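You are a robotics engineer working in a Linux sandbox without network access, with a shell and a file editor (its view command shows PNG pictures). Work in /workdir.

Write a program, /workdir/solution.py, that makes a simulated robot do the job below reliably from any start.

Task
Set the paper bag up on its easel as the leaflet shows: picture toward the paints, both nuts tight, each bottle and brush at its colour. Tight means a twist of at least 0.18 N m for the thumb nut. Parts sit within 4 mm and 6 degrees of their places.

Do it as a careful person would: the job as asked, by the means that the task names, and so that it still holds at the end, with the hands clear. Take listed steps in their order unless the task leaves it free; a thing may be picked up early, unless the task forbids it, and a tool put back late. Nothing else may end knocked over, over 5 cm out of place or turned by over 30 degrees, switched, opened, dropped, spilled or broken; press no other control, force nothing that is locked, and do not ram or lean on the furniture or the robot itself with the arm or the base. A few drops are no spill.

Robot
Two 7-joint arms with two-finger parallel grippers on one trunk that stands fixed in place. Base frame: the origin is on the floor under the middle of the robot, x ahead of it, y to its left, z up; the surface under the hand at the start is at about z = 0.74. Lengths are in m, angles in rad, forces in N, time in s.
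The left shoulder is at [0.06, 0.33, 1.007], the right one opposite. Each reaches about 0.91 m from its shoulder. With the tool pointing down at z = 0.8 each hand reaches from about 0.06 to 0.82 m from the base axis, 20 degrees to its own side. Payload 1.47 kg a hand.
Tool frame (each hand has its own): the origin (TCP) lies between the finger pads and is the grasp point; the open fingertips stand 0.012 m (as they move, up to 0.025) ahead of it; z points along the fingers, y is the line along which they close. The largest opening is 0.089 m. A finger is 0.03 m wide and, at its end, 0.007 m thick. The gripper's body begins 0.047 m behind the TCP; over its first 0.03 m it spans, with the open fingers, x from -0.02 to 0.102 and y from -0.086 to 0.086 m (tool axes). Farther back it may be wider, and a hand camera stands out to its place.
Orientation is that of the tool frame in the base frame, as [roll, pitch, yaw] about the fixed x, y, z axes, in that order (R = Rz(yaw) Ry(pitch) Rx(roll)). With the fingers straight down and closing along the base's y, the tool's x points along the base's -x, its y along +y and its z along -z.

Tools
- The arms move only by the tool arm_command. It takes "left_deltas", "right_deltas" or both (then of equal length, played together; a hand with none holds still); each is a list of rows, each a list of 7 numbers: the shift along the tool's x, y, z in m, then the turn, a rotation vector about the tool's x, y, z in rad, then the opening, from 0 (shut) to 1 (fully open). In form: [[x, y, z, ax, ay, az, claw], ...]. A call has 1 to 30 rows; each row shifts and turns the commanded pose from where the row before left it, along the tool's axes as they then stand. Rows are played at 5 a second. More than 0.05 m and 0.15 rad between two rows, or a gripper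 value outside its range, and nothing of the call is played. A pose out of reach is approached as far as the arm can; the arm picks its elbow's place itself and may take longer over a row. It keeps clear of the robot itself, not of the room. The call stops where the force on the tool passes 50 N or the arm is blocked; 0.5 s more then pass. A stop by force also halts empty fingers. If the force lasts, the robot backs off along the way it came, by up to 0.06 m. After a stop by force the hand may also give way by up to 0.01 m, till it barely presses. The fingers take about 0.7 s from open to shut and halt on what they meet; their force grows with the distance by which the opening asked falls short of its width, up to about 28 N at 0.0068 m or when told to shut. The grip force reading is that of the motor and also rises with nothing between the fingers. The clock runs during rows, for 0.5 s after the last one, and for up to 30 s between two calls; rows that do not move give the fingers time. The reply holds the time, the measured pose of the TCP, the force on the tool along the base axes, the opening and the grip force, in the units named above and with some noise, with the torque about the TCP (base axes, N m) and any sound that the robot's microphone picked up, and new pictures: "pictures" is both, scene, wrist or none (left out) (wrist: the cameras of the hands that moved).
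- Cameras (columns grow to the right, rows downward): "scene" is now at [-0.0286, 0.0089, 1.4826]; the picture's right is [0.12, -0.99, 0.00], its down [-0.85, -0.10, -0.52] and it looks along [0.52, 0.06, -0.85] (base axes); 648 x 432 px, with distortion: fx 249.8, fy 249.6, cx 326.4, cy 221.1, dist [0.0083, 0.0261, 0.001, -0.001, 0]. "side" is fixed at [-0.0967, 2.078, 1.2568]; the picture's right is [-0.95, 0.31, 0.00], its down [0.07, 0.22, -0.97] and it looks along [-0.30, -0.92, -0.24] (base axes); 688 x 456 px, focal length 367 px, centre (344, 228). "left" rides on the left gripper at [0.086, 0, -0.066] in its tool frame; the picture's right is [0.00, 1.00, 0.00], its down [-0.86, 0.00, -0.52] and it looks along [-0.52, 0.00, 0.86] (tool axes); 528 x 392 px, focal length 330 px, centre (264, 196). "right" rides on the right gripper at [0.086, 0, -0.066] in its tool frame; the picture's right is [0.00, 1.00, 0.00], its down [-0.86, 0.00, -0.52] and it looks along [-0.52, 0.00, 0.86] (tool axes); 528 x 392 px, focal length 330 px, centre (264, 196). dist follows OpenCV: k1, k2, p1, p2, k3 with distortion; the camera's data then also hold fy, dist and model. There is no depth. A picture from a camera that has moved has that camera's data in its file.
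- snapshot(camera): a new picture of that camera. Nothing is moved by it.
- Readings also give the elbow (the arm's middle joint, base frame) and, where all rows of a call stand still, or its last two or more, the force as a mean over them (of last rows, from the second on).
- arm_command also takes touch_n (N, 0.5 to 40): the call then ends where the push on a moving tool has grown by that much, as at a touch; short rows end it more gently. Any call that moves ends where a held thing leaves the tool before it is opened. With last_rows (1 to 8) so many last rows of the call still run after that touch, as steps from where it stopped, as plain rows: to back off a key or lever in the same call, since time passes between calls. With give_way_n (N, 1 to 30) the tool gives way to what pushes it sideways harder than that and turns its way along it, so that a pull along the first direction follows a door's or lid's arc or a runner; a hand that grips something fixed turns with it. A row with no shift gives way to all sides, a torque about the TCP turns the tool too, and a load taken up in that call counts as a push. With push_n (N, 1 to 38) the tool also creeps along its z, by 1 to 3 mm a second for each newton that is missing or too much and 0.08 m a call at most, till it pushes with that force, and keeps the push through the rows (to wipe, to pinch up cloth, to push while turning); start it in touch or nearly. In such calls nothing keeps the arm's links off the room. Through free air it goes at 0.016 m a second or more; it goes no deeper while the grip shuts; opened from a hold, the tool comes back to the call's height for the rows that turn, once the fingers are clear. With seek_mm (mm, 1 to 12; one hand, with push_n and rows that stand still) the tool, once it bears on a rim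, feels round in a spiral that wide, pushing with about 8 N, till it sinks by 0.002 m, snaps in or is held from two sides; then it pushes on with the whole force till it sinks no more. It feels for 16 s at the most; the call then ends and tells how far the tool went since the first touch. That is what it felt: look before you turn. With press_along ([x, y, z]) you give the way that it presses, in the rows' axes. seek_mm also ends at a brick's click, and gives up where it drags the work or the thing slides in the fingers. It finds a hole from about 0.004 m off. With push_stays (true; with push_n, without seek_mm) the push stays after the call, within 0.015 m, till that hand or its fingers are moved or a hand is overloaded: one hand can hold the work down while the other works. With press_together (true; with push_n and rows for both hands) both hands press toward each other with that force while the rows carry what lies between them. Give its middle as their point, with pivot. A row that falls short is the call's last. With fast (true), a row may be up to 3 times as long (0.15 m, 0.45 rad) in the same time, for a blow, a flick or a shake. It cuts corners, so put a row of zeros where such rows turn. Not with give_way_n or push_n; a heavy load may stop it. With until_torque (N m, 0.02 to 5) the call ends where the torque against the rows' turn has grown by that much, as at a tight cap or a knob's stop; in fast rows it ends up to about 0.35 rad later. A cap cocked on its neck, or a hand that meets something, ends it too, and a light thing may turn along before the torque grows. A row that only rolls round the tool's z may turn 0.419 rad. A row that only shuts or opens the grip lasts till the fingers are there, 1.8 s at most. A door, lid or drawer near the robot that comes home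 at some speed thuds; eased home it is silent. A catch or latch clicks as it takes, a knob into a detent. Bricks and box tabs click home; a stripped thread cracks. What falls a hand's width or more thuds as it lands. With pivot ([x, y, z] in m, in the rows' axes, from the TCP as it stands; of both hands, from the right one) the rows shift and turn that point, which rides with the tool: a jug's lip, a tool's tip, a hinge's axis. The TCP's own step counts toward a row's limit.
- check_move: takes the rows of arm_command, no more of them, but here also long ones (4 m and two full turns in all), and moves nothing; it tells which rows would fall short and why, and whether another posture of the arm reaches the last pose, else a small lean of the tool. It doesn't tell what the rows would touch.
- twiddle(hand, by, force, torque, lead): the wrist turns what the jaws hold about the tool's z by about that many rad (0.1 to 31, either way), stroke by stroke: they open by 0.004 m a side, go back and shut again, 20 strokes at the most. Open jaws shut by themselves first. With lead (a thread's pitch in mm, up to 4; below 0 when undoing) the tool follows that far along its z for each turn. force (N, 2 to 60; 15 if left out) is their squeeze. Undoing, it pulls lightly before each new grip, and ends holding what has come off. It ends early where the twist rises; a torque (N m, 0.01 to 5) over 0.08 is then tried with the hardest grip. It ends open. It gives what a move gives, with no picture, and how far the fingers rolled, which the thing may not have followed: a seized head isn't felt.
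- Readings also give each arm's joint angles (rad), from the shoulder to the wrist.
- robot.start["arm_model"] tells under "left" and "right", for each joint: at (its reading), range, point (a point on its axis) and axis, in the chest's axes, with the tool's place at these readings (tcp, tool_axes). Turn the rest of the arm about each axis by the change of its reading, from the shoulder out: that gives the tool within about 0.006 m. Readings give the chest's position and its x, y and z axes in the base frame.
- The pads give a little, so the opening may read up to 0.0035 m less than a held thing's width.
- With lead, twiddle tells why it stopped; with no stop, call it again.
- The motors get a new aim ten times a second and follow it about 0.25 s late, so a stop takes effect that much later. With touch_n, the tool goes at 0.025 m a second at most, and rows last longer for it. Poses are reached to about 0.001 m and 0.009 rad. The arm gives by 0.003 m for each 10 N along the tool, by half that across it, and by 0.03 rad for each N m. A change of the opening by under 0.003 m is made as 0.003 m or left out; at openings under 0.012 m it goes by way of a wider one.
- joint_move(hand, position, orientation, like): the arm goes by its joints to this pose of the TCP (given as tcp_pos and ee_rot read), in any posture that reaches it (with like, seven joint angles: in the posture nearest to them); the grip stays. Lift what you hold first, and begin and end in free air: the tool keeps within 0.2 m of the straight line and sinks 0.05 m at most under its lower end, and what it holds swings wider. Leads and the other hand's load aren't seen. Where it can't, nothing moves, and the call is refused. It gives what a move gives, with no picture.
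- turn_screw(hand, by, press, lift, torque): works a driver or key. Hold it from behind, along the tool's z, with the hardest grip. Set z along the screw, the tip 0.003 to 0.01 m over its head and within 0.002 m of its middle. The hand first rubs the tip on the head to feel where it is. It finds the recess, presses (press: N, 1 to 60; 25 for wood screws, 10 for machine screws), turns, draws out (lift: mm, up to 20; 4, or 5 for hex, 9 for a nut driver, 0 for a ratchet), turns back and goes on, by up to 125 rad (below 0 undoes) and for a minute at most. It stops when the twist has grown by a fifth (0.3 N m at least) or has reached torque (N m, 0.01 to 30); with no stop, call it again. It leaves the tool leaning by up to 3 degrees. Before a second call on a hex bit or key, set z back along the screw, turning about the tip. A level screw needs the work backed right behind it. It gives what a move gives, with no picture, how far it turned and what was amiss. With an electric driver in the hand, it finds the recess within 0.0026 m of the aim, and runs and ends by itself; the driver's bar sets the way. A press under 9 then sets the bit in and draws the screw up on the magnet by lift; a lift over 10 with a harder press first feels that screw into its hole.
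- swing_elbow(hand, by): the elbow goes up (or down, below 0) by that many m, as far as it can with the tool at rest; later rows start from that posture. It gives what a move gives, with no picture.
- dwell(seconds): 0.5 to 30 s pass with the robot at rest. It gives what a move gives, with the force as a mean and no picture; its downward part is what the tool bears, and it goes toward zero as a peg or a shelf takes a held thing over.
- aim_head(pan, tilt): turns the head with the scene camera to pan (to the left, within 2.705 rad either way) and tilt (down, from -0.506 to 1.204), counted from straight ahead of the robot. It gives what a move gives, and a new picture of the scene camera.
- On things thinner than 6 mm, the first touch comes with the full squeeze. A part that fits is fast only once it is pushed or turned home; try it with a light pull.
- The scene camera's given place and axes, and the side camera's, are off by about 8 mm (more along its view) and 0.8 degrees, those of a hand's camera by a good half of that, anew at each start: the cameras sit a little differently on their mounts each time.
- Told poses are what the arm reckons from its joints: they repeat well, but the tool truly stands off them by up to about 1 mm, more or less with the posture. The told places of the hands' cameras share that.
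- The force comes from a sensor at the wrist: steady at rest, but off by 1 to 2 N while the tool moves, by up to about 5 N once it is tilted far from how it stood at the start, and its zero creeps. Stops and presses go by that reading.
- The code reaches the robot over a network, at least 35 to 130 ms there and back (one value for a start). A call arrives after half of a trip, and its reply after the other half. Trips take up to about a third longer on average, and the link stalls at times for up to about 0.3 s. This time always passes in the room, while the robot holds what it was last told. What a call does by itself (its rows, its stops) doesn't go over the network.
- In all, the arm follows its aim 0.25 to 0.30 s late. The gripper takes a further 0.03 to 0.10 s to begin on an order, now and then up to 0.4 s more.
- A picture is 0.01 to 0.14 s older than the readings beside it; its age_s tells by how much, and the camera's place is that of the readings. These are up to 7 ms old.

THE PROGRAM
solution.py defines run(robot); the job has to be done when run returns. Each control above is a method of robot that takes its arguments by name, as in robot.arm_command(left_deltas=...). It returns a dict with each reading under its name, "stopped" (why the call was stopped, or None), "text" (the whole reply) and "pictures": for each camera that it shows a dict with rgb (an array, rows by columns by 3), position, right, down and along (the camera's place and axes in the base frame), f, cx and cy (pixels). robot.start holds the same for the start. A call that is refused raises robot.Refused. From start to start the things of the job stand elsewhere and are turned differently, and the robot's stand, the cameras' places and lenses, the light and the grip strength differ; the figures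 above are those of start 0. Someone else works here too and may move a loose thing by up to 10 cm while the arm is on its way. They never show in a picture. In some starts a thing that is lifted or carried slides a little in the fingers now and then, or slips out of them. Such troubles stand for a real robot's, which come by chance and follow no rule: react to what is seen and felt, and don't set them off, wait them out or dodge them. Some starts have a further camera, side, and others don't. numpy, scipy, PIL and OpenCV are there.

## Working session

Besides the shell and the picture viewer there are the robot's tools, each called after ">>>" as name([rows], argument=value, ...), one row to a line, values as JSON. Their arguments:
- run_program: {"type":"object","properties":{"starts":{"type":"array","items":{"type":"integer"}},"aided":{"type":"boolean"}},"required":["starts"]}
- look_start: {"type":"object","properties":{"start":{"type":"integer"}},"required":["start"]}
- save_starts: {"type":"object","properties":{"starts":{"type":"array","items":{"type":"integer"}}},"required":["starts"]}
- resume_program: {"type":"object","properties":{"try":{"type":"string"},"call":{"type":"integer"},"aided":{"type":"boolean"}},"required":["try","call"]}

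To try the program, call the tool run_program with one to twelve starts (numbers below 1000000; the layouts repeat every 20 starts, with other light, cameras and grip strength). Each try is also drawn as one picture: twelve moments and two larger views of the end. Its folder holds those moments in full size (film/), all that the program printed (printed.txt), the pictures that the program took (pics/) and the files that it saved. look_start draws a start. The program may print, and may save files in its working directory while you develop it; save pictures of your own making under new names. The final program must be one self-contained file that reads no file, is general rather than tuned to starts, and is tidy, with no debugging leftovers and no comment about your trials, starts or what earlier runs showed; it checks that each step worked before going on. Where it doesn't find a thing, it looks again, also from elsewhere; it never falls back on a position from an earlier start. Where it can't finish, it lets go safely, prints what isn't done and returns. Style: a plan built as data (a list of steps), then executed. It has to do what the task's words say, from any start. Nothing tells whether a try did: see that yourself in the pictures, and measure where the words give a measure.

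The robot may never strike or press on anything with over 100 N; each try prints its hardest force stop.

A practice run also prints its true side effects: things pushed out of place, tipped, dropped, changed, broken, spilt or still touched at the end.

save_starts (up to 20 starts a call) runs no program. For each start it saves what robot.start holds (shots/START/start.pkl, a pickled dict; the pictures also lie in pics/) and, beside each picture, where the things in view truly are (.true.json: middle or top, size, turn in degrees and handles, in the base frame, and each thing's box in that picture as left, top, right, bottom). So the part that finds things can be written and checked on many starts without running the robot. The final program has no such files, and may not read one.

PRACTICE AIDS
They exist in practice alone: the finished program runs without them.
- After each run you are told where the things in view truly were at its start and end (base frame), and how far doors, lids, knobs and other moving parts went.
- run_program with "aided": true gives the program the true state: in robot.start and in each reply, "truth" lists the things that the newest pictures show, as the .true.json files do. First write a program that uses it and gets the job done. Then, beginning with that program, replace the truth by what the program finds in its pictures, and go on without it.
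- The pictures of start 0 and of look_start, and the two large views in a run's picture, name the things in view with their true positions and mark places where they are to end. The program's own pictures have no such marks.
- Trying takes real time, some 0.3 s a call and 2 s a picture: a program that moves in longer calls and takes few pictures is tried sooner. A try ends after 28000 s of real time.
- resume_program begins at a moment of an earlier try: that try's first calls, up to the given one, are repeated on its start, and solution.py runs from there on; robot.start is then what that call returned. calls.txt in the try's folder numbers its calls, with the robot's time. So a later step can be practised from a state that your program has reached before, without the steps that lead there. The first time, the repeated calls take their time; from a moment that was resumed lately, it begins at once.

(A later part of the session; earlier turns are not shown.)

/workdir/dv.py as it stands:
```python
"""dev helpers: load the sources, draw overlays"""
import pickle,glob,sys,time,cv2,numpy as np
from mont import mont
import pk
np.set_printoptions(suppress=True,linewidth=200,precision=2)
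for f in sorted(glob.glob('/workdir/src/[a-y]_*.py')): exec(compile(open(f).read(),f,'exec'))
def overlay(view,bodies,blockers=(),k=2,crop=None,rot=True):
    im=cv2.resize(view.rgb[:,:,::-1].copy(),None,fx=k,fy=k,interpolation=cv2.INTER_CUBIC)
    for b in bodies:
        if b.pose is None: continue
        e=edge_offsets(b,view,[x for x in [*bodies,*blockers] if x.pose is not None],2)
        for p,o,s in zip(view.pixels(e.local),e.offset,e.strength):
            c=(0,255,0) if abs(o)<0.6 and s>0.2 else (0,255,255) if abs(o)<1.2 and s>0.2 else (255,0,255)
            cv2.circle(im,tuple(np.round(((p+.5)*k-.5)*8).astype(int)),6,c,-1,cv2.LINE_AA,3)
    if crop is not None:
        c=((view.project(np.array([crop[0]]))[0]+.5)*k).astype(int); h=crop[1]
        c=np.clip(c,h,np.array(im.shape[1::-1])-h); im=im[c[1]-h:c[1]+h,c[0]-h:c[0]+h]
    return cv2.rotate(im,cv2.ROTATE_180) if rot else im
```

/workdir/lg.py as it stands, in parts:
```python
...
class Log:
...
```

```bash
cd /workdir; cat > t66.py <<'E'
from lg import *
L=Log('028_start223')
for n in (67,71,72,76,78,162,165):
    e=L.calls.get(n)
    if e: print(n, e[2], str(e[4].get('text') if isinstance(e[4],dict) else e[4:])[:1300],'\n')
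E
python t66.py 2>&1 | cut -c1-700 | head -120
```

```text
67 arm_command time: 126.6
left_tcp_pos: [0.5626, -0.0264, 0.994]
left_ee_rot: [3.138, 0.005, -1.569]
left_wrist_force: [0.1, 0.4, -1.2]
left_mean force: [0.11, 0.33, -0.88]
left_ft_torque: [-0.05, 0.02, 0.01]
left_opening: 0.0239
left_finger_force: 28.2
left_joint angles: [0.468, 0.525, 0.218, 1.26, -0.113, 1.374, -0.89]
left_elbow: [0.2259, 0.2338, 1.235]
right_tcp_pos: [0.4446, -0.0699, 0.908]
right_ee_rot: [2.984, 0.268, 2.595]
right_wrist_force: [0.0, 0.1, 0.0]
right_mean force: [0.29, 0.58, 0.05]
right_ft_torque: [-0.04, 0.0, -0.01]
right_opening: 0.0887
right_finger_force: 0.0
right_joint angles: [0.485, -0.087, 0.164, 2.4, -0.311, 0.602, -1.73]
right_elbow: [0.079, -0.3101, 1.303]
right joints allow a turn about the tool's z of: [4.887, -1.222]
chest position: [0.0, 0.0001, 1.0071]
chest axes: [[1.0, 0.0, 0.0], [0.0, 1.0, 0.0], [0.0, 0.0, 1.0]]
head pan, tilt: [-0.021, 0.925] 

71 arm_command time: 129.8
left_tcp_pos: [0.5627, -0.0253, 0.975]
left_ee_rot: [3.138, 0.005, -1.569]
left_wrist_force: [-0.1, 0.2, -0.6]
left_ft_torque: [-0.04, -0.03, 0.02]
left_opening: 0.0239
left_finger_force: 27.7
left_joint angles: [0.461, 0.524, 0.218, 1.316, -0.113, 1.319, -0.89]
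left_elbow: [0.226, 0.235, 1.2352]
right_tcp_pos: [0.4446, -0.0704, 0.9081]
right_ee_rot: [2.984, 0.268, 2.594]
right_wrist_force: [-0.2, 0.1, 0.1]
right_ft_torque: [-0.02, -0.02, -0.01]
right_opening: 0.0887
right_finger_force: 0.1
right_joint angles: [0.485, -0.087, 0.164, 2.4, -0.311, 0.602, -1.73]
right_elbow: [0.079, -0.3101, 1.303]
left joints allow a turn about the tool's z of: [2.269, -4.189]
chest position: [0.0, 0.0001, 1.0071]
chest axes: [[1.0, 0.0, 0.0], [0.0, 1.0, 0.0], [0.0, 0.0, 1.0]]
head pan, tilt: [-0.021, 0.925] 

72 arm_command time: 131.3
left_tcp_pos: [0.5632, -0.0253, 0.9717]
left_ee_rot: [3.138, 0.005, -1.571]
left_wrist_force: [-0.1, 0.3, 0.1]
left_ft_torque: [-0.02, 0.03, 0.0]
left_opening: 0.0239
left_finger_force: 28.2
left_joint angles: [0.461, 0.527, 0.216, 1.319, -0.113, 1.312, -0.89]
left_elbow: [0.2269, 0.2352, 1.234]
right_tcp_pos: [0.4446, -0.0704, 0.9081]
right_ee_rot: [2.984, 0.268, 2.594]
right_wrist_force: [-0.2, 0.0, 0.1]
right_ft_torque: [-0.02, -0.02, 0.0]
right_opening: 0.0887
right_finger_force: 0.0
right_joint angles: [0.485, -0.087, 0.164, 2.4, -0.311, 0.602, -1.73]
right_elbow: [0.079, -0.3101, 1.303]
left joints allow a turn about the tool's z of: [2.269, -4.189]
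chest position: [0.0, 0.0001, 1.0071]
chest axes: [[1.0, 0.0, 0.0], [0.0, 1.0, 0.0], [0.0, 0.0, 1.0]]
head pan, tilt: [-0.021, 0.925]
stopped in row 4 (left hand): the force on the tool changed by as much as was asked; the commanded pose now lies on the row's line, as far along as the tool got 

76 arm_command time: 135.7
left_tcp_pos: [0.5632, -0.0255, 0.9716]
left_ee_rot: [3.138, 0.005, -1.571]
left_wrist_force: [0.0, 0.0, 0.1]
left_ft_torque: [-0.02, -0.01, 0.01]
left_opening: 0.0239
left_finger_force: 28.1
left_joint angles: [0.461, 0.527, 0.218, 1.321, -0.115, 1.312, -0.89]
left_elbow: [0.227, 0.235, 1.2341]
right_tcp_pos: [0.4446, -0.0704, 0.9081]
right_ee_rot: [2.984, 0.268, 2.594]
right_wrist_force: [-0.1, 0.1, 0.2]
right_ft_torque: [-0.03, -0.01, -0.01]
right_opening: 0.0887
right_finger_force: 0.1
right_joint angles: [0.485, -0.087, 0.164, 2.4, -0.311, 0.602, -1.73]
right_elbow: [0.079, -0.3101, 1.303]
left joints allow a turn about the tool's z of: [2.269, -4.189]
chest position: [0.0, 0.0001, 1.0071]
chest axes: [[1.0, 0.0, 0.0], [0.0, 1.0, 0.0], [0.0, 0.0, 1.0]]
head pan, tilt: [-0.021, 0.925]
stopped in row 6 (left hand): the force on the tool changed by as much as was asked; the commanded pose now lies on the row's line, as far along as the tool got 

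78 arm_command time: 138.8
left_tcp_pos: [0.5632, -0.0256, 0.9716]
left_ee_rot: [3.138, 0.005, -1.571]
left_wrist_force: [-0.1, 0.3, 0.3]
left_ft_torque: [-0.06, 0.0, 0.0]
left_opening: 0.0239
left_finger_force: 28.3
left_joint angles: [0.461, 0.527, 0.218, 1.319, -0.115, 1.312, -0.89]
left_elbow: [0.227, 0.2351, 1.2339]
right_tcp_pos: [0.4446, -0.0704, 0.9081]
right_ee_rot: [2.984, 0.268, 2.594]
right_wrist_force: [-0.1, 0.0, 0.2]
right_ft_torque: [-0.02, -0.02, 0.0]
right_opening: 0.0887
right_finger_force: 0.0
right_joint angles: [0.485, -0.087, 0.164, 2.4, -0.311, 0.602, -1.73]
right_elbow: [0.079, -0.3101, 1.303]
left joints allow a turn about the tool's z of: [2.269, -4.189]
chest position: [0.0, 0.0001, 1.0071]
chest axes: [[1.0, 0.0, 0.0], [0.0, 1.0, 0.0], [0.0, 0.0, 1.0]]
head pan, tilt: [-0.021, 0.925]
stopped in row 7 (left hand): the force on the tool changed by as much as was asked; the commanded pose now lies on the row's line, as far along as the tool got 

162 arm_command time: 251.7
left_tcp_pos: [0.5645, -0.0268, 0.9713]
left_ee_rot: [3.138, 0.012, -1.571]
left_wrist_force: [0.1, 0.7, 0.4]
left_ft_torque: [-0.1, 0.02, 0.01]
```

View /workdir/runs/028_start223/film.png

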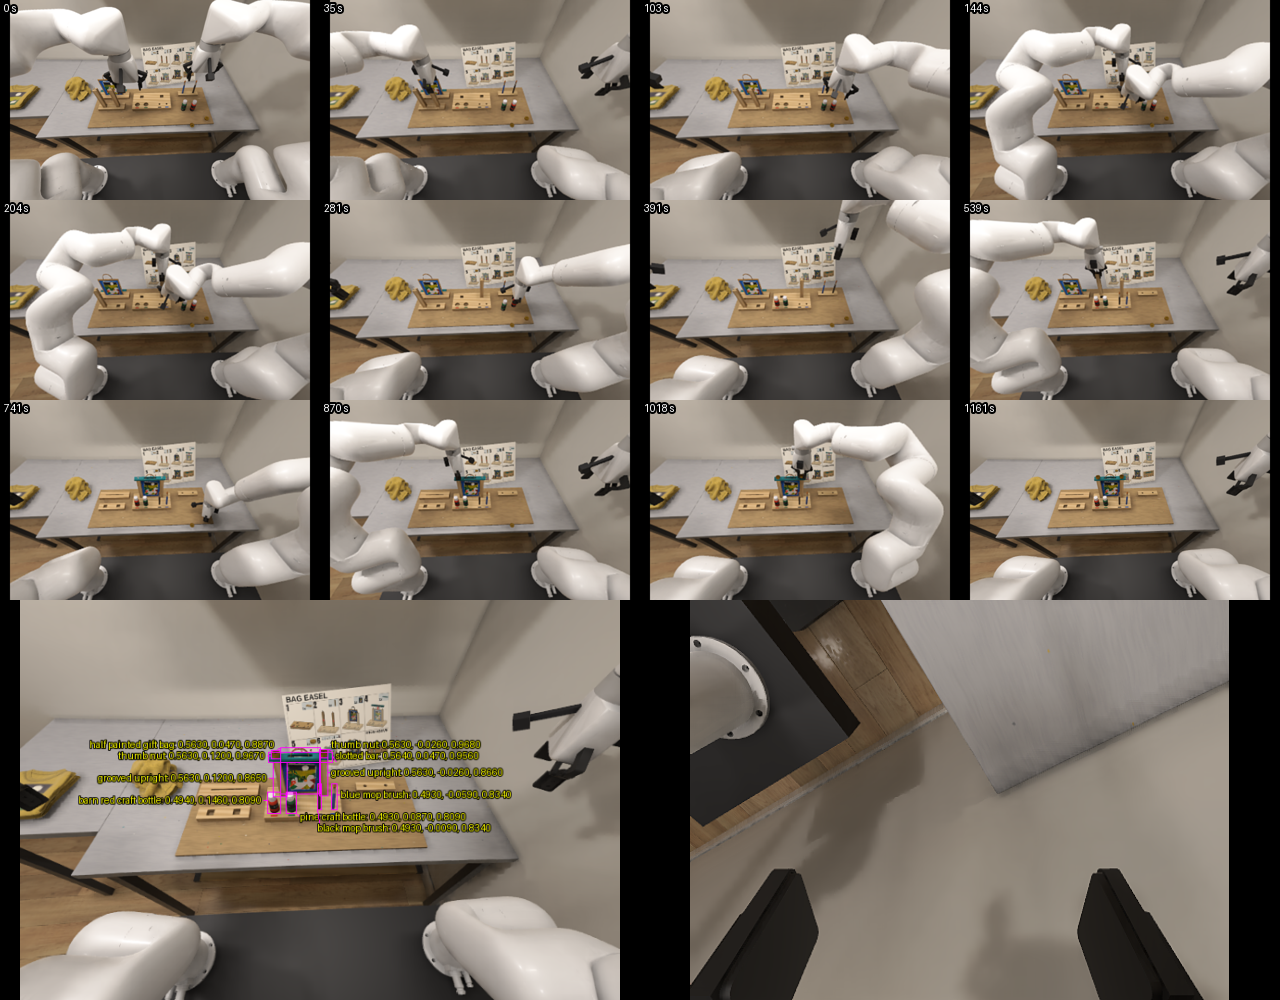

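```bash
cd /workdir; cat t51.py; python t51.py 028_start223:16 028_start223:17 028_start223:18 028_start223:19 028_start223:20 028_start223:21; cat src/b_kit.py
```

```text
"""a hand picture of each lying bag"""
from lg import *
ims=[]
for a in sys.argv[1:]:
    run,n=a.split(':'); L=Log(run)
    if n=='L': n=[e for e in L.vis if e[2]=='search'][-1][3][1][1][-2][1]
    ims.append(L.view(int(n)).rgb[:,:,::-1].copy()); cv2.putText(ims[-1],f'{run[-3:]}:{n}',(5,20),0,0.7,(0,0,255),2); del L
while len(ims)%3: ims.append(0*ims[0])
cv2.imwrite('v/a.png',np.vstack([np.hstack(ims[i:i+3]) for i in range(0,len(ims),3)]))
# ------------------------------------------------------------------ the hand

DOWN = np.diag([-1.0, 1, -1, 1])
LENS = shift(86, 0, -66) @ turn(Y, -31.2) @ turn(Z, 90)
WIDE_OPEN = 89


def fingertip(opening):
    """How far the fingertips stand ahead of the tool's point."""
    return np.sqrt(55 ** 2 - (opening / 2 - 9) ** 2) - 29.9


@cache
def hand(opening):
    """The gripper as boxes, and the same filled with balls for measuring clearances."""
    tip, pad = fingertip(opening), opening / 2
    finger = [(15, 0, 6.5, -14, 0), (15, 0, 13, -48, -14), (15, 3, 23, -68, -42), (8, 15, 45, -92, -58)]
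    boxes = [((-x, x), sorted([side * (pad + inner), side * (pad + outer)]), (tip + back, tip + front))
             for x, inner, outer, back, front in finger for side in (1, -1)]
    boxes += [(span(46), span(100), (-80, -47)), (span(74), span(104), (-150, -80)),
              ((-60, -37), span(40), (-120, -80)), ((72, 114), span(28), (-100, -60)),
              ((37, 85), span(12), (-135, -90)), (span(84), span(84), (-290, -150))]
    balls = []
    for limits in np.array(boxes, float):
        sizes = limits[:, 1] - limits[:, 0]
        radius = min(sizes.min() / 2, 25)
        counts = np.ceil((sizes - 2 * radius) / max(1.3 * radius, 7)).astype(int) + 1
        steps = [np.linspace(low + radius, high - radius, count) for (low, high), count in zip(limits, counts)]
        balls += [(*centre, radius) for centre in product(*steps)] + [(*corner, 0) for corner in product(*limits)]
    return SimpleNamespace(shape=Shape([box(*limits, drawn=False) for limits in boxes]), balls=np.array(balls))


def hand_clearance(tools, opening, planes, step=1):
    balls = hand(round(opening)).balls[::step]
    return clearance(carry(tools, balls[:, :3]), balls[:, 3], planes)


def grips_on(shape, width, spots, yaws, pitches, depths, sides=(0,), play=8, lying=False, feel=0):
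    """The ways to hold a shape: the tool's pose in its frame, the jaws' width, their play, and a cost.

    depths tell how far the fingertips go past a spot; for a lying shape, how far their lowest corner goes below it.
    feel tells how much further they go on by touch, where there is room.
    """
    ways = np.array(list(product(range(len(spots)), yaws, pitches, depths, sides)), float)
    spot, none = np.array(spots, float)[ways[:, 0].astype(int)], np.zeros(len(ways))
    if lying:
        slant = np.radians(ways[:, 2])
        ways[:, 3] = (ways[:, 3] - abs((15 - ways[:, 4] * np.sign(slant)) * np.cos(slant))) / abs(np.sin(slant))
    tools = (twist(np.c_[spot, none, none, ways[:, 1]]) @ twist(np.c_[none, none, none, none, -ways[:, 2], none])
             @ DOWN @ twist(np.c_[ways[:, 4], none, ways[:, 3] - fingertip(width), none, none, none]))
    pad = np.array(list(product(np.arange(-14, 15, 2), [width / 2 - 1], fingertip(width) - np.arange(0.5, 38, 1))))
    area = 2.0 * (gaps(shape.planes, carry(tools, pad)).min(-1) < 0).sum(-1)
    fit = (area >= (8 if lying else 40)) & (hand_clearance(tools, width + 2 * play, shape.planes) > min(play, 4) - 1)
    cost = 120 / area.clip(25, 200) + norm(spot[:, :2], axis=1) / 60 + abs(ways[:, 4]) / 20 + 4 / play + lying
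    return [SimpleNamespace(tool=tool, width=width, play=play, cost=price, lying=lying, feel=feel)
            for tool, price in zip(tools[fit], cost[fit])]


# ------------------------------------------------------------------- the kit
# Each thing has its origin in the middle of its underside, x to the back of the easel and y to the left.

TABLE_HEIGHT, BOARD_THICKNESS, RACK_TOP, RACK_FLOOR = 740, 9, 22, 4
BASE_TOP, WELL_FLOOR, POST_X, POST_Y, WELL_X = 30, 10, 35, 73.5, -35
POST_HEIGHT, STUD_HEIGHT, BAR_THICKNESS, NUT_HEIGHT, NUT_RISE = 191, 21, 10, 14, 6
POST_TOP = WELL_FLOOR + POST_HEIGHT
WELLS = {'red': (100, 33.4, (190, 60, 50)), 'green': (40, 33.4, (60, 110, 75)),
         'black': (-55, 13, (60, 60, 60)), 'blue': (-105, 13, (70, 100, 180))}
FACING_FRONT, LYING, TIPPING = turn(Y, -90), turn(Y, 90), [EYE, turn(Y, 30), turn(Y, -30)]
ALL_ROUND, PITCHES, STEEP = range(0, 360, 30), range(-80, 81, 10), [*range(-90, -39, 10), *range(40, 91, 10)]

BASE_OUTLINE = oblong(span(140), span(270))
BASE_HOLES = [(outline, (110, 80, 50)) for outline in
              [oblong(span(24.8, POST_X), span(24.8, y)) for y in (POST_Y, -POST_Y)]
              + [ring(size, 24, (WELL_X, y)) for y, size, _ in WELLS.values()]]
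BASE_MARKS = [(oblong(span(7.9, -62.6), span(23.4, y)), rgb) for y, _, rgb in WELLS.values()]
BASE = Shape([Prism(BASE_OUTLINE, (0, BASE_TOP))], [loop(outline, BASE_TOP) for outline, _ in BASE_HOLES + BASE_MARKS])

BOARD = Shape([box(span(330, -20), span(820), (-BOARD_THICKNESS, 0))])
RACKS = Shape([box(span(50, -35), span(180, 280), (0, RACK_TOP)), box(span(60, 70), span(220, 280), (0, RACK_TOP)),
               box(span(40, 70), span(150, -275), (0, RACK_TOP))],
              [loop(hole, RACK_TOP) for hole in [oblong(span(25, -35), span(25, y)) for y in (235, 325)]
               + [oblong(span(7, 70), span(135, 280)), ring(13, 12, (70, -235)), ring(13, 12, (70, -315))]])
TABLE = Shape([box((-235, 600), span(2000), (-99, -BOARD_THICKNESS), drawn=False)])
KEEP_OUT = [Shape([box(*limits, drawn=False)]) for limits in
            [((185, 600), (-600, 150), (-9, 270)), ((-20, 600), (465, 900), (-9, 115)),
             ((270, 600), span(2000), (-9, 999)), (span(3000), (-999, -660), (-9, 999))]]
WORK_AREA = Shape([box((-240, 185), (-640, 500), (-15, 260), drawn=False),
                   box((185, 300), (-640, 500), (-15, 45), drawn=False)])
UNKNOWN_ROOM = Shape([box((200, 999), span(2000), (0, 990), drawn=False),
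                      box(span(2000), (-999, -560), (0, 2000), drawn=False)])
UNSURVEYED = Shape([box((-235, 185), span(1000), (0, 110), drawn=False)])


class Kind:
    """A kind of part and the ways to hold it.

    rests: how it may come to lie; spares: how it may be put down; yaws: the turns about z that leave it alike;
    flips: whether it has no top; lookalikes: the turns after which it looks much the same without being so.
    """

    def __init__(self, shape, grips, colour, rests, spares, yaws=(0, 180), flips=False, lookalikes=()):
        self.shape, self.grips, self.colour, self.rests, self.spares = shape, grips, colour, np.array(rests), spares
        self.yaws, self.flips, self.round, self.lookalikes = yaws, flips, yaws is ALL_ROUND, lookalikes
        self.size = np.ptp(shape.corners, axis=0)


@cache
def upright():
    half, groove, top = 11.8, 3.4, POST_HEIGHT
    shape = Shape([box((-half, -groove), span(2 * half), (0, top), 'pine'),
                   box((groove, half), span(2 * half), (0, top), 'pine'),
                   box(span(2 * groove), span(12), (20, top), drawn=False),
                   box(span(2 * groove), span(2 * half), (0, 20)),
                   drum(6, (top, top + STUD_HEIGHT))])
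    grips = grips_on(shape, 24, [(0, 0, 175), (0, 0, 150), (0, 0, 110)], range(0, 360, 90), PITCHES, [18])
    for play in (8, 3):
        grips += grips_on(shape, 24, [(0, 0, z) for z in range(175, 0, -31)], range(0, 360, 90), STEEP, [9],
                          play=play, lying=True)
    ends, lying = shift(z=top) @ turn(Y, 180), [LYING @ turn(Z, roll) for roll in range(0, 360, 90)]
    return Kind(shape, grips, 'pine', [EYE, *lying[:2]], lying, lookalikes=[turn(Z, 90), ends, ends @ turn(Z, 90)])


@cache
def bag():
    handle = [(170, -29.5), (190, -29.5), (205, -23), (214, -8), (214, 8), (205, 23), (190, 29.5), (170, 29.5)]
    arc = np.linspace(0, np.pi, 13)
    cords = [loop(np.c_[170 + (42.5 - inset) * np.sin(arc) ** 0.85, (29.3 - inset) * np.cos(arc)],
                  1.8 * side, side * Z, FACING_FRONT)
             for inset, side in product((0, 2.6), (1, -1))]
    front = [('pine', span(132), (0, 10)), ('blue', span(119), (10, 20)), ('pine', span(132), (160, 170))]
    front += [(colour, span(6.4, side * y), (10, 160))
              for side in (1, -1) for colour, y in (('pine', 63), ('blue', 56.6))]
    shape = Shape([box(span(4.8), span(132.6), (0, 170)),
                   Prism(np.array(handle), span(5), drawn=False, frame=FACING_FRONT)],
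                  [loop(oblong((10, 160), span(119.6)), 2.4, frame=FACING_FRONT), *cords],
                  [box((-2.4, -2.3), ys, zs, colour) for colour, ys, zs in front]
                  + [box((2.3, 2.4), span(132), (0, 170), 'kraft')])
    grips = grips_on(shape, 5, [(0, y, 165) for y in (-30, 0, 30)], (90, 270), PITCHES, [14])
    by_handle = grips_on(shape, 5, list(product([0], (-12, 0, 12), (204, 208))), (90, 270), range(-80, 81, 5), [12, 20])
    by_handle += grips_on(shape, 59, [(0, 0, 186), (0, 0, 190)], (0, 180), range(-130, 131, 10), [9, 12], play=5)
    for grip in by_handle:
        grip.cost += 2.5
    grips += grips_on(shape, 59, [(0, 0, 188)], (0, 180), (-90, 90), [-1], play=3, lying=True, feel=10)
    lying = [LYING, FACING_FRONT]
    return Kind(shape, grips + by_handle, 'blue', [EYE, *lying], lying, yaws=(0,),
                lookalikes=[turn(Z, 180), *(shift(z=170) @ turn(axis, 180) for axis in (X, Y))])


@cache
def bar():
    zs = 0, BAR_THICKNESS
    shape = Shape([box(xs, span(77), zs, 'teal') for xs in ((-13.9, -6), (6, 13.9))]
                  + [box(span(27.8), ys, zs, 'teal') for ys in ((-98, -38.5), (38.5, 98))],
                  [loop(ring(7.8, 12, (0, y)), z, face) for y in (POST_Y, -POST_Y) for z, face in zip(zs, (-Z, Z))])
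    pitches, depths = range(-50, 51, 10), np.arange(-12, 4, 1.5)
    grips = grips_on(shape, 28, [(0, y, 5) for y in (-50, -25, 0, 25, 50)], (90, 270), pitches, depths)
    by_rail = grips_on(shape, 8, [(-10, 0, 5), (10, 0, 5)], (90, 270), pitches, depths, play=2.6)
    return Kind(shape, grips + by_rail, 'teal', [EYE, LYING], TIPPING, flips=True)


@cache
def nut():
    collar = 4
    shape = Shape([drum(27.6, (collar, NUT_HEIGHT), 'ochre'), drum(16, (0, collar), 'ochre')],
                  [loop(ring(6.7, 12), 0, -Z), loop(ring(6.7, 12), NUT_HEIGHT)])
    grips = grips_on(shape, 27, [(0, 0, 7)], ALL_ROUND, range(-60, 61, 10), (-2, 0.5, 3, 5.2), (-7, 0, 7), play=7)
    grips += grips_on(shape, 27, [(0, 0, 9)], (0, 180), range(70, 291, 10), (-1, 1, 3, 6), (-7, -3, 0, 3, 7), play=7)
    rests, spares = ([turn(Y, tilt) for tilt in tilts] for tilts in ((0, 45, 90, 135, 180), (0, 30, 55, 90, 100, 180)))
    return Kind(shape, grips, 'ochre', rests, spares, yaws=ALL_ROUND,
                lookalikes=[shift(z=NUT_HEIGHT + collar) @ turn(Y, 180)])


@cache
def bottle(colour):
    size, stripes = 31.7, (1.5, 5.3, 24.3, 40.6, 63.8, 68)
    shape = Shape([drum(25.2, (77.2, 99.8), 'white'), drum(size, (68, 77.2), colour, rims=False, taper=0.86),
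                   drum(29, (0, 1.5), drawn=False)]
                  + [drum(size, zs, paint, rims=False)
                     for zs, paint in zip(pairwise(stripes), cycle((colour, 'black')))],
                  [band(size, z) for z in stripes[:-1]] + [band(25.2, 77.6)])
    grips = (grips_on(shape, 25, [(0, 0, 90)], ALL_ROUND, range(-30, 31, 10), [8])
             + grips_on(shape, size, [(0, 0, 60)], ALL_ROUND, PITCHES, [10, 14]))
    grips += grips_on(shape, size, [(0, 0, z) for z in (60, 45, 30, 15)], (0, 180), STEEP, [7], (-7, 0, 7),
                      play=3, lying=True)
    grips += grips_on(shape, size, [(0, 0, z) for z in (60, 38, 15)], (-22, 22, 158, 202), STEEP, [5],
                      play=3, lying=True)
    return Kind(shape, grips, colour, [EYE, LYING], [EYE, LYING], yaws=ALL_ROUND)


@cache
def brush(colour):
    shape = Shape([drum(11.4, (0, 85), colour), drum(11.4, (85, 103.5), colour, rims=False, taper=0.91),
                   drum(10.3, (103.5, 129.5), rims=False, taper=0.91), drum(9.2, (129.5, 138), 'rust', rims=False),
                   drum(9, (138, 150), 'rust', rims=False, taper=0.08)],
                  [band(10.4, 103.5), band(9.4, 129.3)])
    grips = grips_on(shape, 11.4, [(0, 0, 100), (0, 0, 85)], ALL_ROUND, PITCHES, [4, 10])
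    for play in (8, 3):
        grips += grips_on(shape, 11.4, [(0, 0, z) for z in range(110, 0, -20)], (0, 180), STEEP, [4],
                          play=play, lying=True)
    return Kind(shape, grips, colour, [EYE, LYING], [LYING], yaws=ALL_ROUND, lookalikes=[shift(z=150) @ turn(Y, 180)])


class Part(Body):
    """A part with its place on the base, the heights over that at which it enters and is clear, and its racks.

    slide: the room left for it to slide in the fingers; mistaken: the spots at which it was wrongly thought to be;
    awkward: the poses from which it could not be taken straight to its place.
    """

    def __init__(self, name, sort, place, depth, clear, racks=(), slide=20):
        super().__init__(sort.shape)
        self.name, self.kind, self.place, self.depth, self.clear = name, sort, shift(*place), depth, clear
        self.racks, self.slide = [shift(*rack, RACK_FLOOR) for rack in racks], slide
        self.seated = self.tight = self.jammed = False
        self.hold = self.last_seen = None
        self.failed_grips, self.mistaken, self.awkward, self.vain_searches = [], [], [], 0

    def lose(self):
        if self.local is not None:
            self.last_seen = self.middle
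        self.seated = self.tight = self.jammed = False
        self.put(None)


def kit():
    well, groove = BASE_TOP - WELL_FLOOR, POST_TOP - BASE_TOP
    nut_z, stud = POST_TOP + BAR_THICKNESS + NUT_RISE, STUD_HEIGHT - BAR_THICKNESS - NUT_RISE
    parts = [Part('right upright', upright(), (POST_X, -POST_Y, WELL_FLOOR), well, well + 14, [(-35, 235), (-35, 325)]),
             Part('left upright', upright(), (POST_X, POST_Y, WELL_FLOOR), well, well + 14, [(-35, 325), (-35, 235)]),
             Part('bag', bag(), (POST_X, 0, BASE_TOP), groove, groove + STUD_HEIGHT + 10, [(71, 280)], slide=8),
             Part('bar', bar(), (POST_X, 0, POST_TOP), STUD_HEIGHT, 53),
             Part('left nut', nut(), (POST_X, POST_Y, nut_z), stud, stud + 14),
             Part('right nut', nut(), (POST_X, -POST_Y, nut_z), stud, stud + 14)]
    parts += [Part(f'{colour} bottle', bottle(colour), (WELL_X, WELLS[colour][0], WELL_FLOOR), well, well + 14)
              for colour in ('red', 'green')]
    parts += [Part(f'{colour} brush', brush(colour), (WELL_X, WELLS[colour][0], WELL_FLOOR), well, well + 14,
                   [(70, y) for y in ys]) for colour, ys in (('black', (-315, -235)), ('blue', (-235, -315)))]
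    return {part.name: part for part in parts}
```

View /workdir/v/a.png

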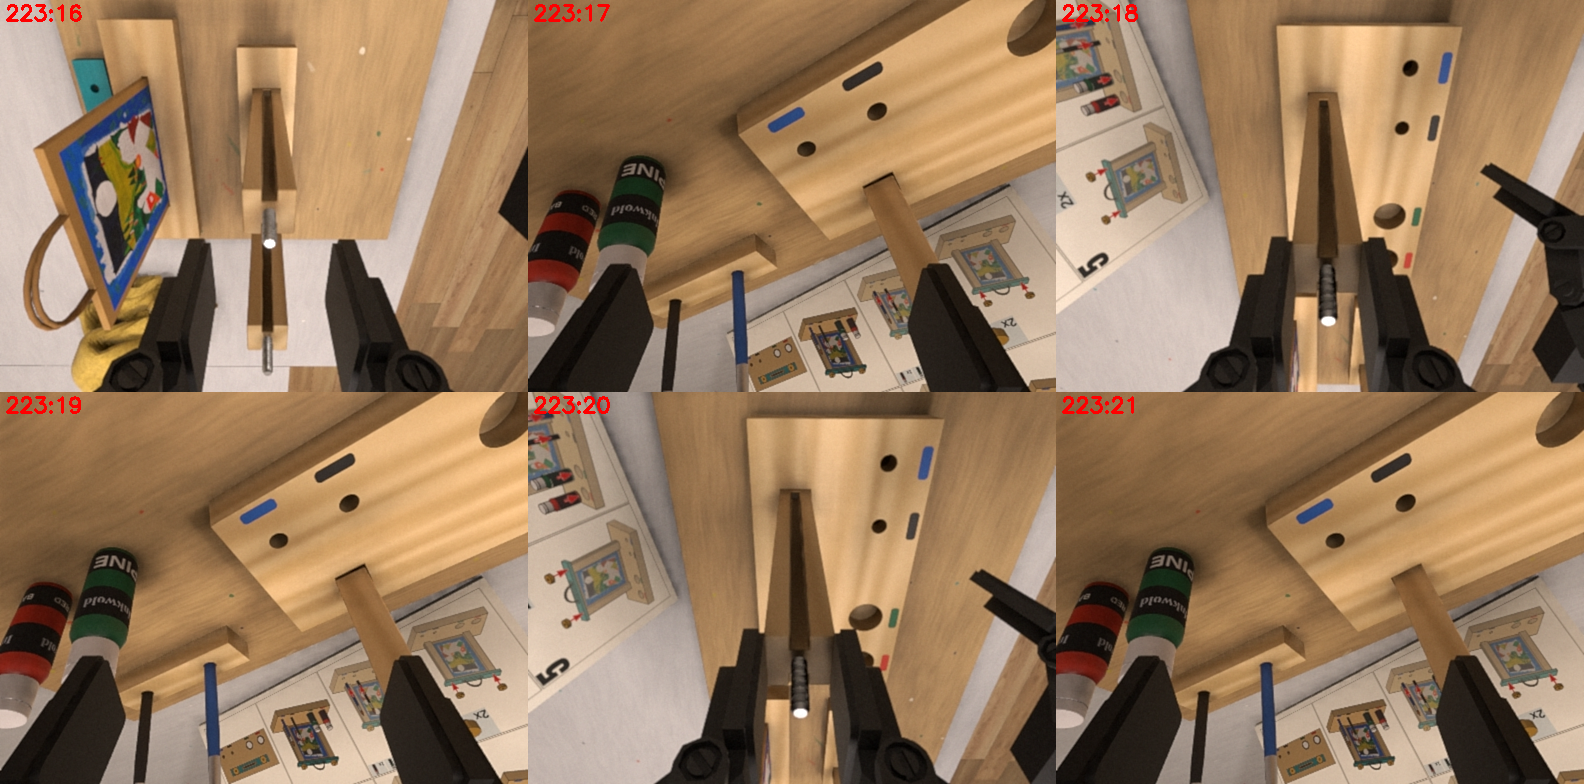

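```bash
cd /workdir; grep -n "def " src/e_see.py src/c_vision.py; sed -n '/def gauge/,/^    def [a-z_]*(/p' src/e_see.py; sed -n '/^def refine/,/^def [a-z]/p;/^def fit/,/^def [a-z]/p' src/c_vision.py
```

```text
src/e_see.py:12:    def __init__(self, robot):
src/e_see.py:22:    def other(self, arm):
src/e_see.py:25:    def things(self, but=None):
src/e_see.py:30:    def obstacles(self, arm):
src/e_see.py:42:    def photo(self, arm=None):
src/e_see.py:49:    def park(self, arm):
src/e_see.py:57:    def stand_aside(self, arm):
src/e_see.py:66:    def move(self, arm, goal):
src/e_see.py:68:        def risk(tools):
src/e_see.py:83:    def back_off(self, arm, goals):
src/e_see.py:92:    def get_clear(self, arm):
src/e_see.py:100:    def go_to_best(self, arm, poses, costs, planes=None, accept=lambda pose: True):
src/e_see.py:111:    def look(self, arm, target, distance, along, yaw=None, planes=None, past=()):
src/e_see.py:131:    def look_over(self, arm, spot, distance, yaw, slant):
src/e_see.py:137:    def find_easel(self):
src/e_see.py:139:        def glances():
src/e_see.py:157:    def survey(self, side):
src/e_see.py:185:    def take_stock(self):
src/e_see.py:203:    def headroom(self, points, but):
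src/e_see.py:209:    def resting(self, part, poses):
src/e_see.py:214:    def likely_spots(self, part, sights):
src/e_see.py:236:    def nearest(sights, points):
src/e_see.py:238:        def size(sight):
src/e_see.py:246:    def in_work_area(self, points):
src/e_see.py:249:    def seeds(self, part, sights):
src/e_see.py:251:        def turned(count, rests):
src/e_see.py:254:        def placed(turns, points, spot):
src/e_see.py:277:    def guesses(self, part, sights):
src/e_see.py:283:        def best_of(poses):
src/e_see.py:288:        def polished(pose):
src/e_see.py:298:    def shows(self, part, poses, spread, sights, pivot, likely=lambda part: True):
src/e_see.py:314:    def may_lie(self, part):
src/e_see.py:321:    def homes(self, part):
src/e_see.py:327:    def at_home(self, part):
src/e_see.py:330:    def search(self, part, views):
src/e_see.py:352:    def lay_down(part, pose):
src/e_see.py:358:    def square_up(self, part):
src/e_see.py:367:    def look_twice(self, point, distance, aside):
src/e_see.py:376:    def find(self, part):
src/e_see.py:398:    def follow_base(self, views):
src/e_see.py:412:    def gauge(self, part, views, frame, spread, wide=None):
src/e_see.py:423:        def fit(pose=None):
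src/e_see.py:433:        def rating(pose, rival):
src/e_see.py:437:        def evidence(pose):
src/e_see.py:455:    def resight(self, part, view):
src/c_vision.py:6:def ramp(values, low, high):
src/c_vision.py:13:    def __init__(self, picture, mount, blinds=()):
src/c_vision.py:17:            def lens(fy):
src/c_vision.py:27:    def camera(self):
src/c_vision.py:30:    def pixels(self, local):
src/c_vision.py:33:    def project(self, points):
src/c_vision.py:36:    def inside(self, pixels, border=3):
src/c_vision.py:39:    def index(self, pixels):
src/c_vision.py:43:    def depth(self, bodies):
src/c_vision.py:52:    def without(self, bodies):
src/c_vision.py:64:    def rays(self, pixels):
src/c_vision.py:68:    def segments(self):
src/c_vision.py:78:    def slopes(self):
src/c_vision.py:85:    def ridges(self):
src/c_vision.py:97:    def edginess(self, cells, steps, rough):
src/c_vision.py:103:    def colours(self):
src/c_vision.py:109:        def tint(middle, width, least):
src/c_vision.py:121:def drawn_edges(edges, to_camera, view):
src/c_vision.py:133:def painted(shape, poses, sights):
src/c_vision.py:148:def match(shape, poses, sights, rough):
src/c_vision.py:160:def lines_in_space(sights):
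src/c_vision.py:183:def climb(shape, pose, frame, spread, sights, rounds=8):
src/c_vision.py:197:def edge_offsets(body, view, blockers, reach):
src/c_vision.py:226:def agreement(body, views, bodies, rival=None):
src/c_vision.py:243:def adjust(views, bodies, free, blockers=(), loose=(), reaches=(3, 3, 2, 2, 1.5, 1.5)):
src/c_vision.py:281:def spot_base(view):
    def gauge(self, part, views, frame, spread, wide=None):
        """Fits the part and the easel together, so that the cameras' errors drop out.

        spread tells how far the part may be off along frame's axes.  A pose as far off as wide
        is taken instead if the pictures clearly show it.  Returns whether the part shows.
        """
        posts = [each for each in self.parts.values()
                 if each.seated and each is not part and each.kind in (upright(), bar())]
        things, loose = self.things(), dict.fromkeys(views, VIEW_PLAY)
        known = {body: body.local for body in (self.base, *posts, part)}

        def fit(pose=None):
            for body, local in known.items():
                body.local = local
            if pose is not None:
                part.put(pose, part.parent)
            free = {self.base: (self.base.pose, (0.7, 0.7, 0.1, 0.01, 0.01, 0.2)),
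                    **{each: (each.pose, (0.25, 0.25, 0.1, 0.2, 0.2, 0.3)) for each in posts}, part: (frame, spread)}
            adjust(views, list(known), free, things, loose)
            return part.pose

        def rating(pose, rival):
            part.put(pose, part.parent)
            return agreement(part, views, things, rival)

        def evidence(pose):
            share, length = rating(pose, pose @ shift(z=5))
            return (share - 0.4) * length

        best = fit()
        if self.follow_base(views):
            known[self.base] = self.base.local
            best = fit()
        sights = [(view, view.depth(self.things(part))) for view in views]
        if wide is not None:
            far, _ = climb(part.shape, best, frame, wide, sights, 12)
            far = fit(max((far @ shift(z=z) for z in np.arange(-3 * wide[2], 3 * wide[2], 1.2)), key=evidence))
            (share, length), (rival_share, _) = rating(far, best), rating(best, far)
            best = far if length > 40 and share > max(rival_share + 0.15, 0.5) else fit()
        share, length = rating(best, None)
        (balance,), (area,) = painted(part.shape, best[None], sights)
        return share + 0.25 * balance / (area + 300) > 0.55 and length > 40

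    def resight(self, part, view):
```

```bash
cd /workdir; grep -h "measure_held -> moved" runs/0{1,2}*/dbg.txt | awk '{for(i=1;i<=NF;i++) if($i=="moved") print $(i+1)}' | sort -g | awk '{a[NR]=$1} END{print NR; for(i=NR-60;i<=NR;i++) printf "%s ",a[i]}'; echo; cut -c1-200 runs/028_start225/dbg.txt | grep -n -i "nut" | head -90
```

```text
1662
5.46 5.61 5.67 5.75 5.88 5.90 5.95 5.96 5.98 6.02 6.05 6.09 6.13 6.13 6.30 6.39 6.43 6.43 6.44 6.58 6.61 6.91 6.92 7.01 7.09 7.16 7.17 7.20 7.24 7.28 7.45 7.65 7.75 7.86 7.99 8.06 8.07 8.35 8.49 8.94 9.14 9.27 9.36 9.49 10.61 12.62 12.73 13.05 13.54 14.44 21.08 21.75 23.21 24.84 26.11 26.72 32.89 34.77 35.52 35.82 40.81 
10:[  72.2 #52]   search -> left nut  [-137.  -346.4   -0.1    0.     0.    -0.4]  cpu 5.2
11:[  72.2 #52]   search -> right nut  not found cpu 6.6
14:[  72.2 #52]   find right nut
15:[ 118.9 #65]    search -> right nut [16, 17] not found cpu 2.8
16:[ 126.5 #71]    search -> right nut [16, 17, 18, 19] not found cpu 3.1
17:[ 139.2 #79]    search -> right nut  not found cpu 3.9
18:[ 149.7 #85]    search -> right nut  not found cpu 5.4
19:[ 164.8 #93]    search -> right nut  not found cpu 7.8
20:[ 181.6 #99]    search -> right nut  not found cpu 3.8
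21:[ 197.4 #107]    search -> right nut  not found cpu 0.7
22:[ 206.3 #113]    search -> right nut  not found cpu 0.7
23:[ 206.3 #113]    !! find the right nut is nowhere to be seen
106:[ 413.6 #246]  tighten left nut
107:[ 413.6 #246]   choose_grip -> True left nut final True cpu 0.5
108:[ 413.6 #246]   pick left nut right tilt 20 cam [0.  0.9 0.3] slack 328 roll -124 bend 35 at [0. 0. 7.]
109:[ 426.8 #252]     gauge -> True left nut [68] [-136.6 -345.3   -0.    -0.     0.    -0.4]  share 0.81 cpu 0.4
110:[ 426.8 #252]    resight -> True left nut [68] [-136.6 -345.3   -0.     0.    -0.    -0.4]  cpu 0.4
112:[ 435.8 #257]    !! pick the left nut slipped out of the fingers
113:[ 435.8 #257]   !! tighten the left nut slipped out of the fingers
114:[ 439.3 #259]  tighten left nut
115:[ 439.3 #259]   find left nut
116:[ 443.7 #265]    search -> left nut [69, 70] [-138.3 -345.9   -0.1    0.    -0.    -0.4]  cpu 2.2
117:[ 454.4 #271]    search -> left nut [69, 70, 71, 72] [-164.6 -202.1   -0.1    0.    -0.    -0.4]  cpu 4.8
118:[ 454.4 #271]   choose_grip -> True left nut final True cpu 0.6
119:[ 454.4 #271]   pick left nut left tilt 0 cam [-0.5 -0.9  0. ] slack 122 roll -66 bend 47 at [0. 0. 4.]
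120:[ 475.2 #278]     gauge -> True left nut [73] [-164.2 -202.3   -0.     0.    -0.    -0.4]  share 0.81 cpu 0.4
121:[ 475.2 #278]    resight -> True left nut [73] [-164.2 -202.3   -0.     0.    -0.    -0.4]  cpu 0.4
123:[ 484.1 #283]   lower_into left nut left tilt 0 cam [ 0. -1.  0.] slack 84 roll -69 bend 75 final True at [ 34.33  72.86 217.     0.01  -0.    30.  ]
125:[ 500.4 #292]     gauge -> True left nut [75, 76] [ 33.3  72.1 255.1   0.2  -0.1  30. ]  share 0.73 cpu 1.1
129:[ 504.9 #296]     gauge -> True left nut [77, 78] [ 31.9  72.2 227.1   0.2  -0.1  30.1]  share 0.78 cpu 1.1
137:[ 515.5 #306]     gauge -> True left nut [79, 80] [ 33.5  72.5 226.7   0.1  -0.1  30.1]  share 0.78 cpu 1.1
145:[ 526.0 #316]     gauge -> True left nut [81, 82] [ 31.6  73.5 226.3   0.1  -0.1  30.1]  share 0.79 cpu 1.1
153:[ 536.5 #326]     gauge -> True left nut [83, 84] [ 32.8  73.  227.1   0.1  -0.1  30.1]  share 0.77 cpu 1.0
161:[ 547.1 #336]     gauge -> True left nut [85, 86] [ 30.8  73.8 227.4   0.1  -0.1  30.1]  share 0.79 cpu 1.0
169:[ 557.8 #346]     gauge -> True left nut [87, 88] [ 33.1  72.9 227.5   0.1  -0.1  30. ]  share 0.78 cpu 1.0
177:[ 568.4 #356]     gauge -> True left nut [89, 90] [ 31.8  74.1 227.1   0.1  -0.1  30.2]  share 0.77 cpu 1.0
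181:[ 574.6 #360]    !! lower_into the left nut does not go in
182:[ 574.6 #360]   !! tighten the left nut does not go in
183:[ 574.6 #360]  tighten left nut
184:[ 574.6 #360]   lower_into left nut left tilt 0 cam [-0.5 -0.9  0. ] slack 244 roll -84 bend 35 final False at [-130.59    1.49    4.01    0.01    0.     -0.29]
185:[ 583.1 #365]     gauge -> True left nut [91, 92] [-131.1    0.7   39.     0.2    0.    -0.4]  share 0.86 cpu 0.9
189:[ 587.6 #369]     gauge -> True left nut [93, 94] [-130.8    0.8    9.5    0.2    0.    -0.4]  share 0.84 cpu 0.9
193:[ 595.9 #374]   find left nut
194:[ 604.7 #382]    search -> left nut [95, 96] [-131.     2.     0.     0.     0.    -0.4]  cpu 2.6
195:[ 612.2 #388]    search -> left nut [95, 96, 97, 98] [-130.8    1.7    0.     0.     0.    -0.4]  cpu 4.7
196:[ 612.2 #388]   choose_grip -> True left nut final True cpu 0.6
197:[ 612.2 #388]   pick left nut left tilt 0 cam [-0.5 -0.9  0. ] slack 245 roll -84 bend 34 at [0. 0. 4.]
198:[ 620.0 #391]     gauge -> True left nut [99] [-130.3    1.7    0.1    0.1   -0.    -0.4]  share 0.82 cpu 0.4
199:[ 620.0 #391]    resight -> True left nut [99] [-130.3    1.7    0.1    0.     0.    -0.4]  cpu 0.4
201:[ 629.0 #396]   lower_into left nut left tilt 0 cam [-0.5 -0.9  0. ] slack 85 roll -98 bend 75 final True at [ 31.32  71.57 217.     0.01   0.01  -0.  ]
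203:[ 631.1 #398]    !! lower_into the left nut slipped out of the fingers
204:[ 631.1 #398]   !! tighten the left nut slipped out of the fingers
205:[ 634.5 #400]  tighten left nut
206:[ 634.5 #400]   find left nut
207:[ 640.1 #406]    search -> left nut [100, 101] [-93.9  23.8   0.1   0.    0.   -0.5]  cpu 3.3
208:[ 650.4 #412]    search -> left nut [100, 101, 102, 103] [-94.1  23.1   0.1   0.    0.   -0.5]  cpu 5.5
209:[ 650.4 #412]   choose_grip -> True left nut final True cpu 0.6
210:[ 650.4 #412]   pick left nut left tilt 0 cam [ 1. -0.  0.] slack 227 roll 32 bend 36 at [0. 0. 4.]
211:[ 665.1 #416]     gauge -> True left nut [104] [-93.8  23.1   0.    0.    0.   -0.5]  share 0.81 cpu 0.4
212:[ 665.1 #416]    resight -> True left nut [104] [-93.8  23.1   0.    0.    0.   -0.5]  cpu 0.4
214:[ 674.1 #421]   lower_into left nut left tilt 0 cam [1. 0. 0.] slack 86 roll 22 bend 74 final True at [ 31.32  71.57 217.     0.01   0.01  -0.  ]
216:[ 692.0 #430]     gauge -> True left nut [106, 107] [ 30.9  72.8 255.1  -0.1   0.3   0.1]  share 0.72 cpu 1.1
220:[ 696.6 #434]     gauge -> True left nut [108, 109] [ 32.7  74.  226.4  -0.1   0.1   0.1]  share 0.76 cpu 1.1
228:[ 707.5 #444]     gauge -> True left nut [110, 111] [ 34.6  73.6 226.6  -0.1   0.1   0.1]  share 0.75 cpu 1.1
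233:[ 713.0 #449]     gauge -> True left nut [112, 113] [ 34.8  72.7 216.6  -0.1   0.2   0.1]  share 0.73 cpu 1.0
235:[ 718.2 #454]    gauge -> True left nut [114, 115] [ 34.7  73.7 216.8  -0.1   0.2  -0. ]  share 0.76 cpu 1.1
236:[ 718.2 #454]   confirm -> True left nut cpu 1.1
238:[ 727.8 #459]   gauge -> True left nut [116] [ 35.   73.6 217.2  -0.1   0.2  -0. ]  share 0.77 cpu 0.1
241:[ 870.4 #516]    gauge -> True left nut [117] [ 35.   73.4 211.2  -0.1  -0.   -0. ]  share 0.87 cpu 0.5
242:[ 870.4 #516]   confirm -> True left nut cpu 0.5
243:[ 870.4 #516]  tighten right nut
244:[ 870.4 #516]   find right nut
245:[ 882.0 #523]    search -> right nut [118, 119] [-134.2 -343.8    7.8  -26.2   32.6   74.3]  cpu 2.6
246:[ 900.6 #534]    search -> right nut [118, 119, 120, 121] [-137.6 -347.5   -0.1    0.     0.    -0.4]  cpu 4.3
247:[ 900.6 #534]   choose_grip -> True right nut final True cpu 0.4
248:[ 900.6 #534]   pick right nut right tilt 10 cam [ 0.5  0.9 -0.2] slack 312 roll -42 bend 37 at [-0. -0.  4.]
249:[ 909.2 #537]     gauge -> True right nut [122] [-137.4 -347.9   -0.    -0.     0.    -0.4]  share 0.87 cpu 0.4
250:[ 909.2 #537]    resight -> True right nut [122] [-137.4 -347.9   -0.     0.     0.    -0.4]  cpu 0.4
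252:[ 918.1 #542]   lower_into right nut right tilt 10 cam [-0.9  0.5 -0.2] slack 70 roll -116 bend 71 final True at [ 36.44 -72.22 217.     0.    -0.    90.  ]
254:[ 932.7 #550]     gauge -> True right nut [124, 125] [ 36.6 -71.5 255.    0.1   0.1  89.9]  share 0.75 cpu 1.0
258:[ 937.1 #554]     gauge -> True right nut [126, 127] [ 36.  -70.7 227.5   0.5   0.2  90.1]  share 0.67 cpu 1.0
263:[ 944.0 #559]     gauge -> True right nut [128, 129] [ 35.4 -72.  217.    0.9   0.1  90.1]  share 0.70 cpu 0.8
265:[ 949.7 #564]    gauge -> True right nut [130, 131] [ 35.8 -72.8 216.9   0.1   0.   90. ]  share 0.73 cpu 0.9
266:[ 949.7 #564]   confirm -> True right nut cpu 1.0
268:[ 959.2 #570]   gauge -> True right nut [132] [ 35.7 -73.  216.9   0.2   0.   90. ]  share 0.78 cpu 0.1
271:[1118.7 #636]    gauge -> True right nut [133] [ 35.7 -73.  210.8  -0.   -0.    0. ]  share 0.79 cpu 0.5
272:[1118.7 #636]   confirm -> True right nut cpu 0.5
354:[1327.5 #768]  tighten left nut
355:[1327.5 #768]  tighten right nut
```

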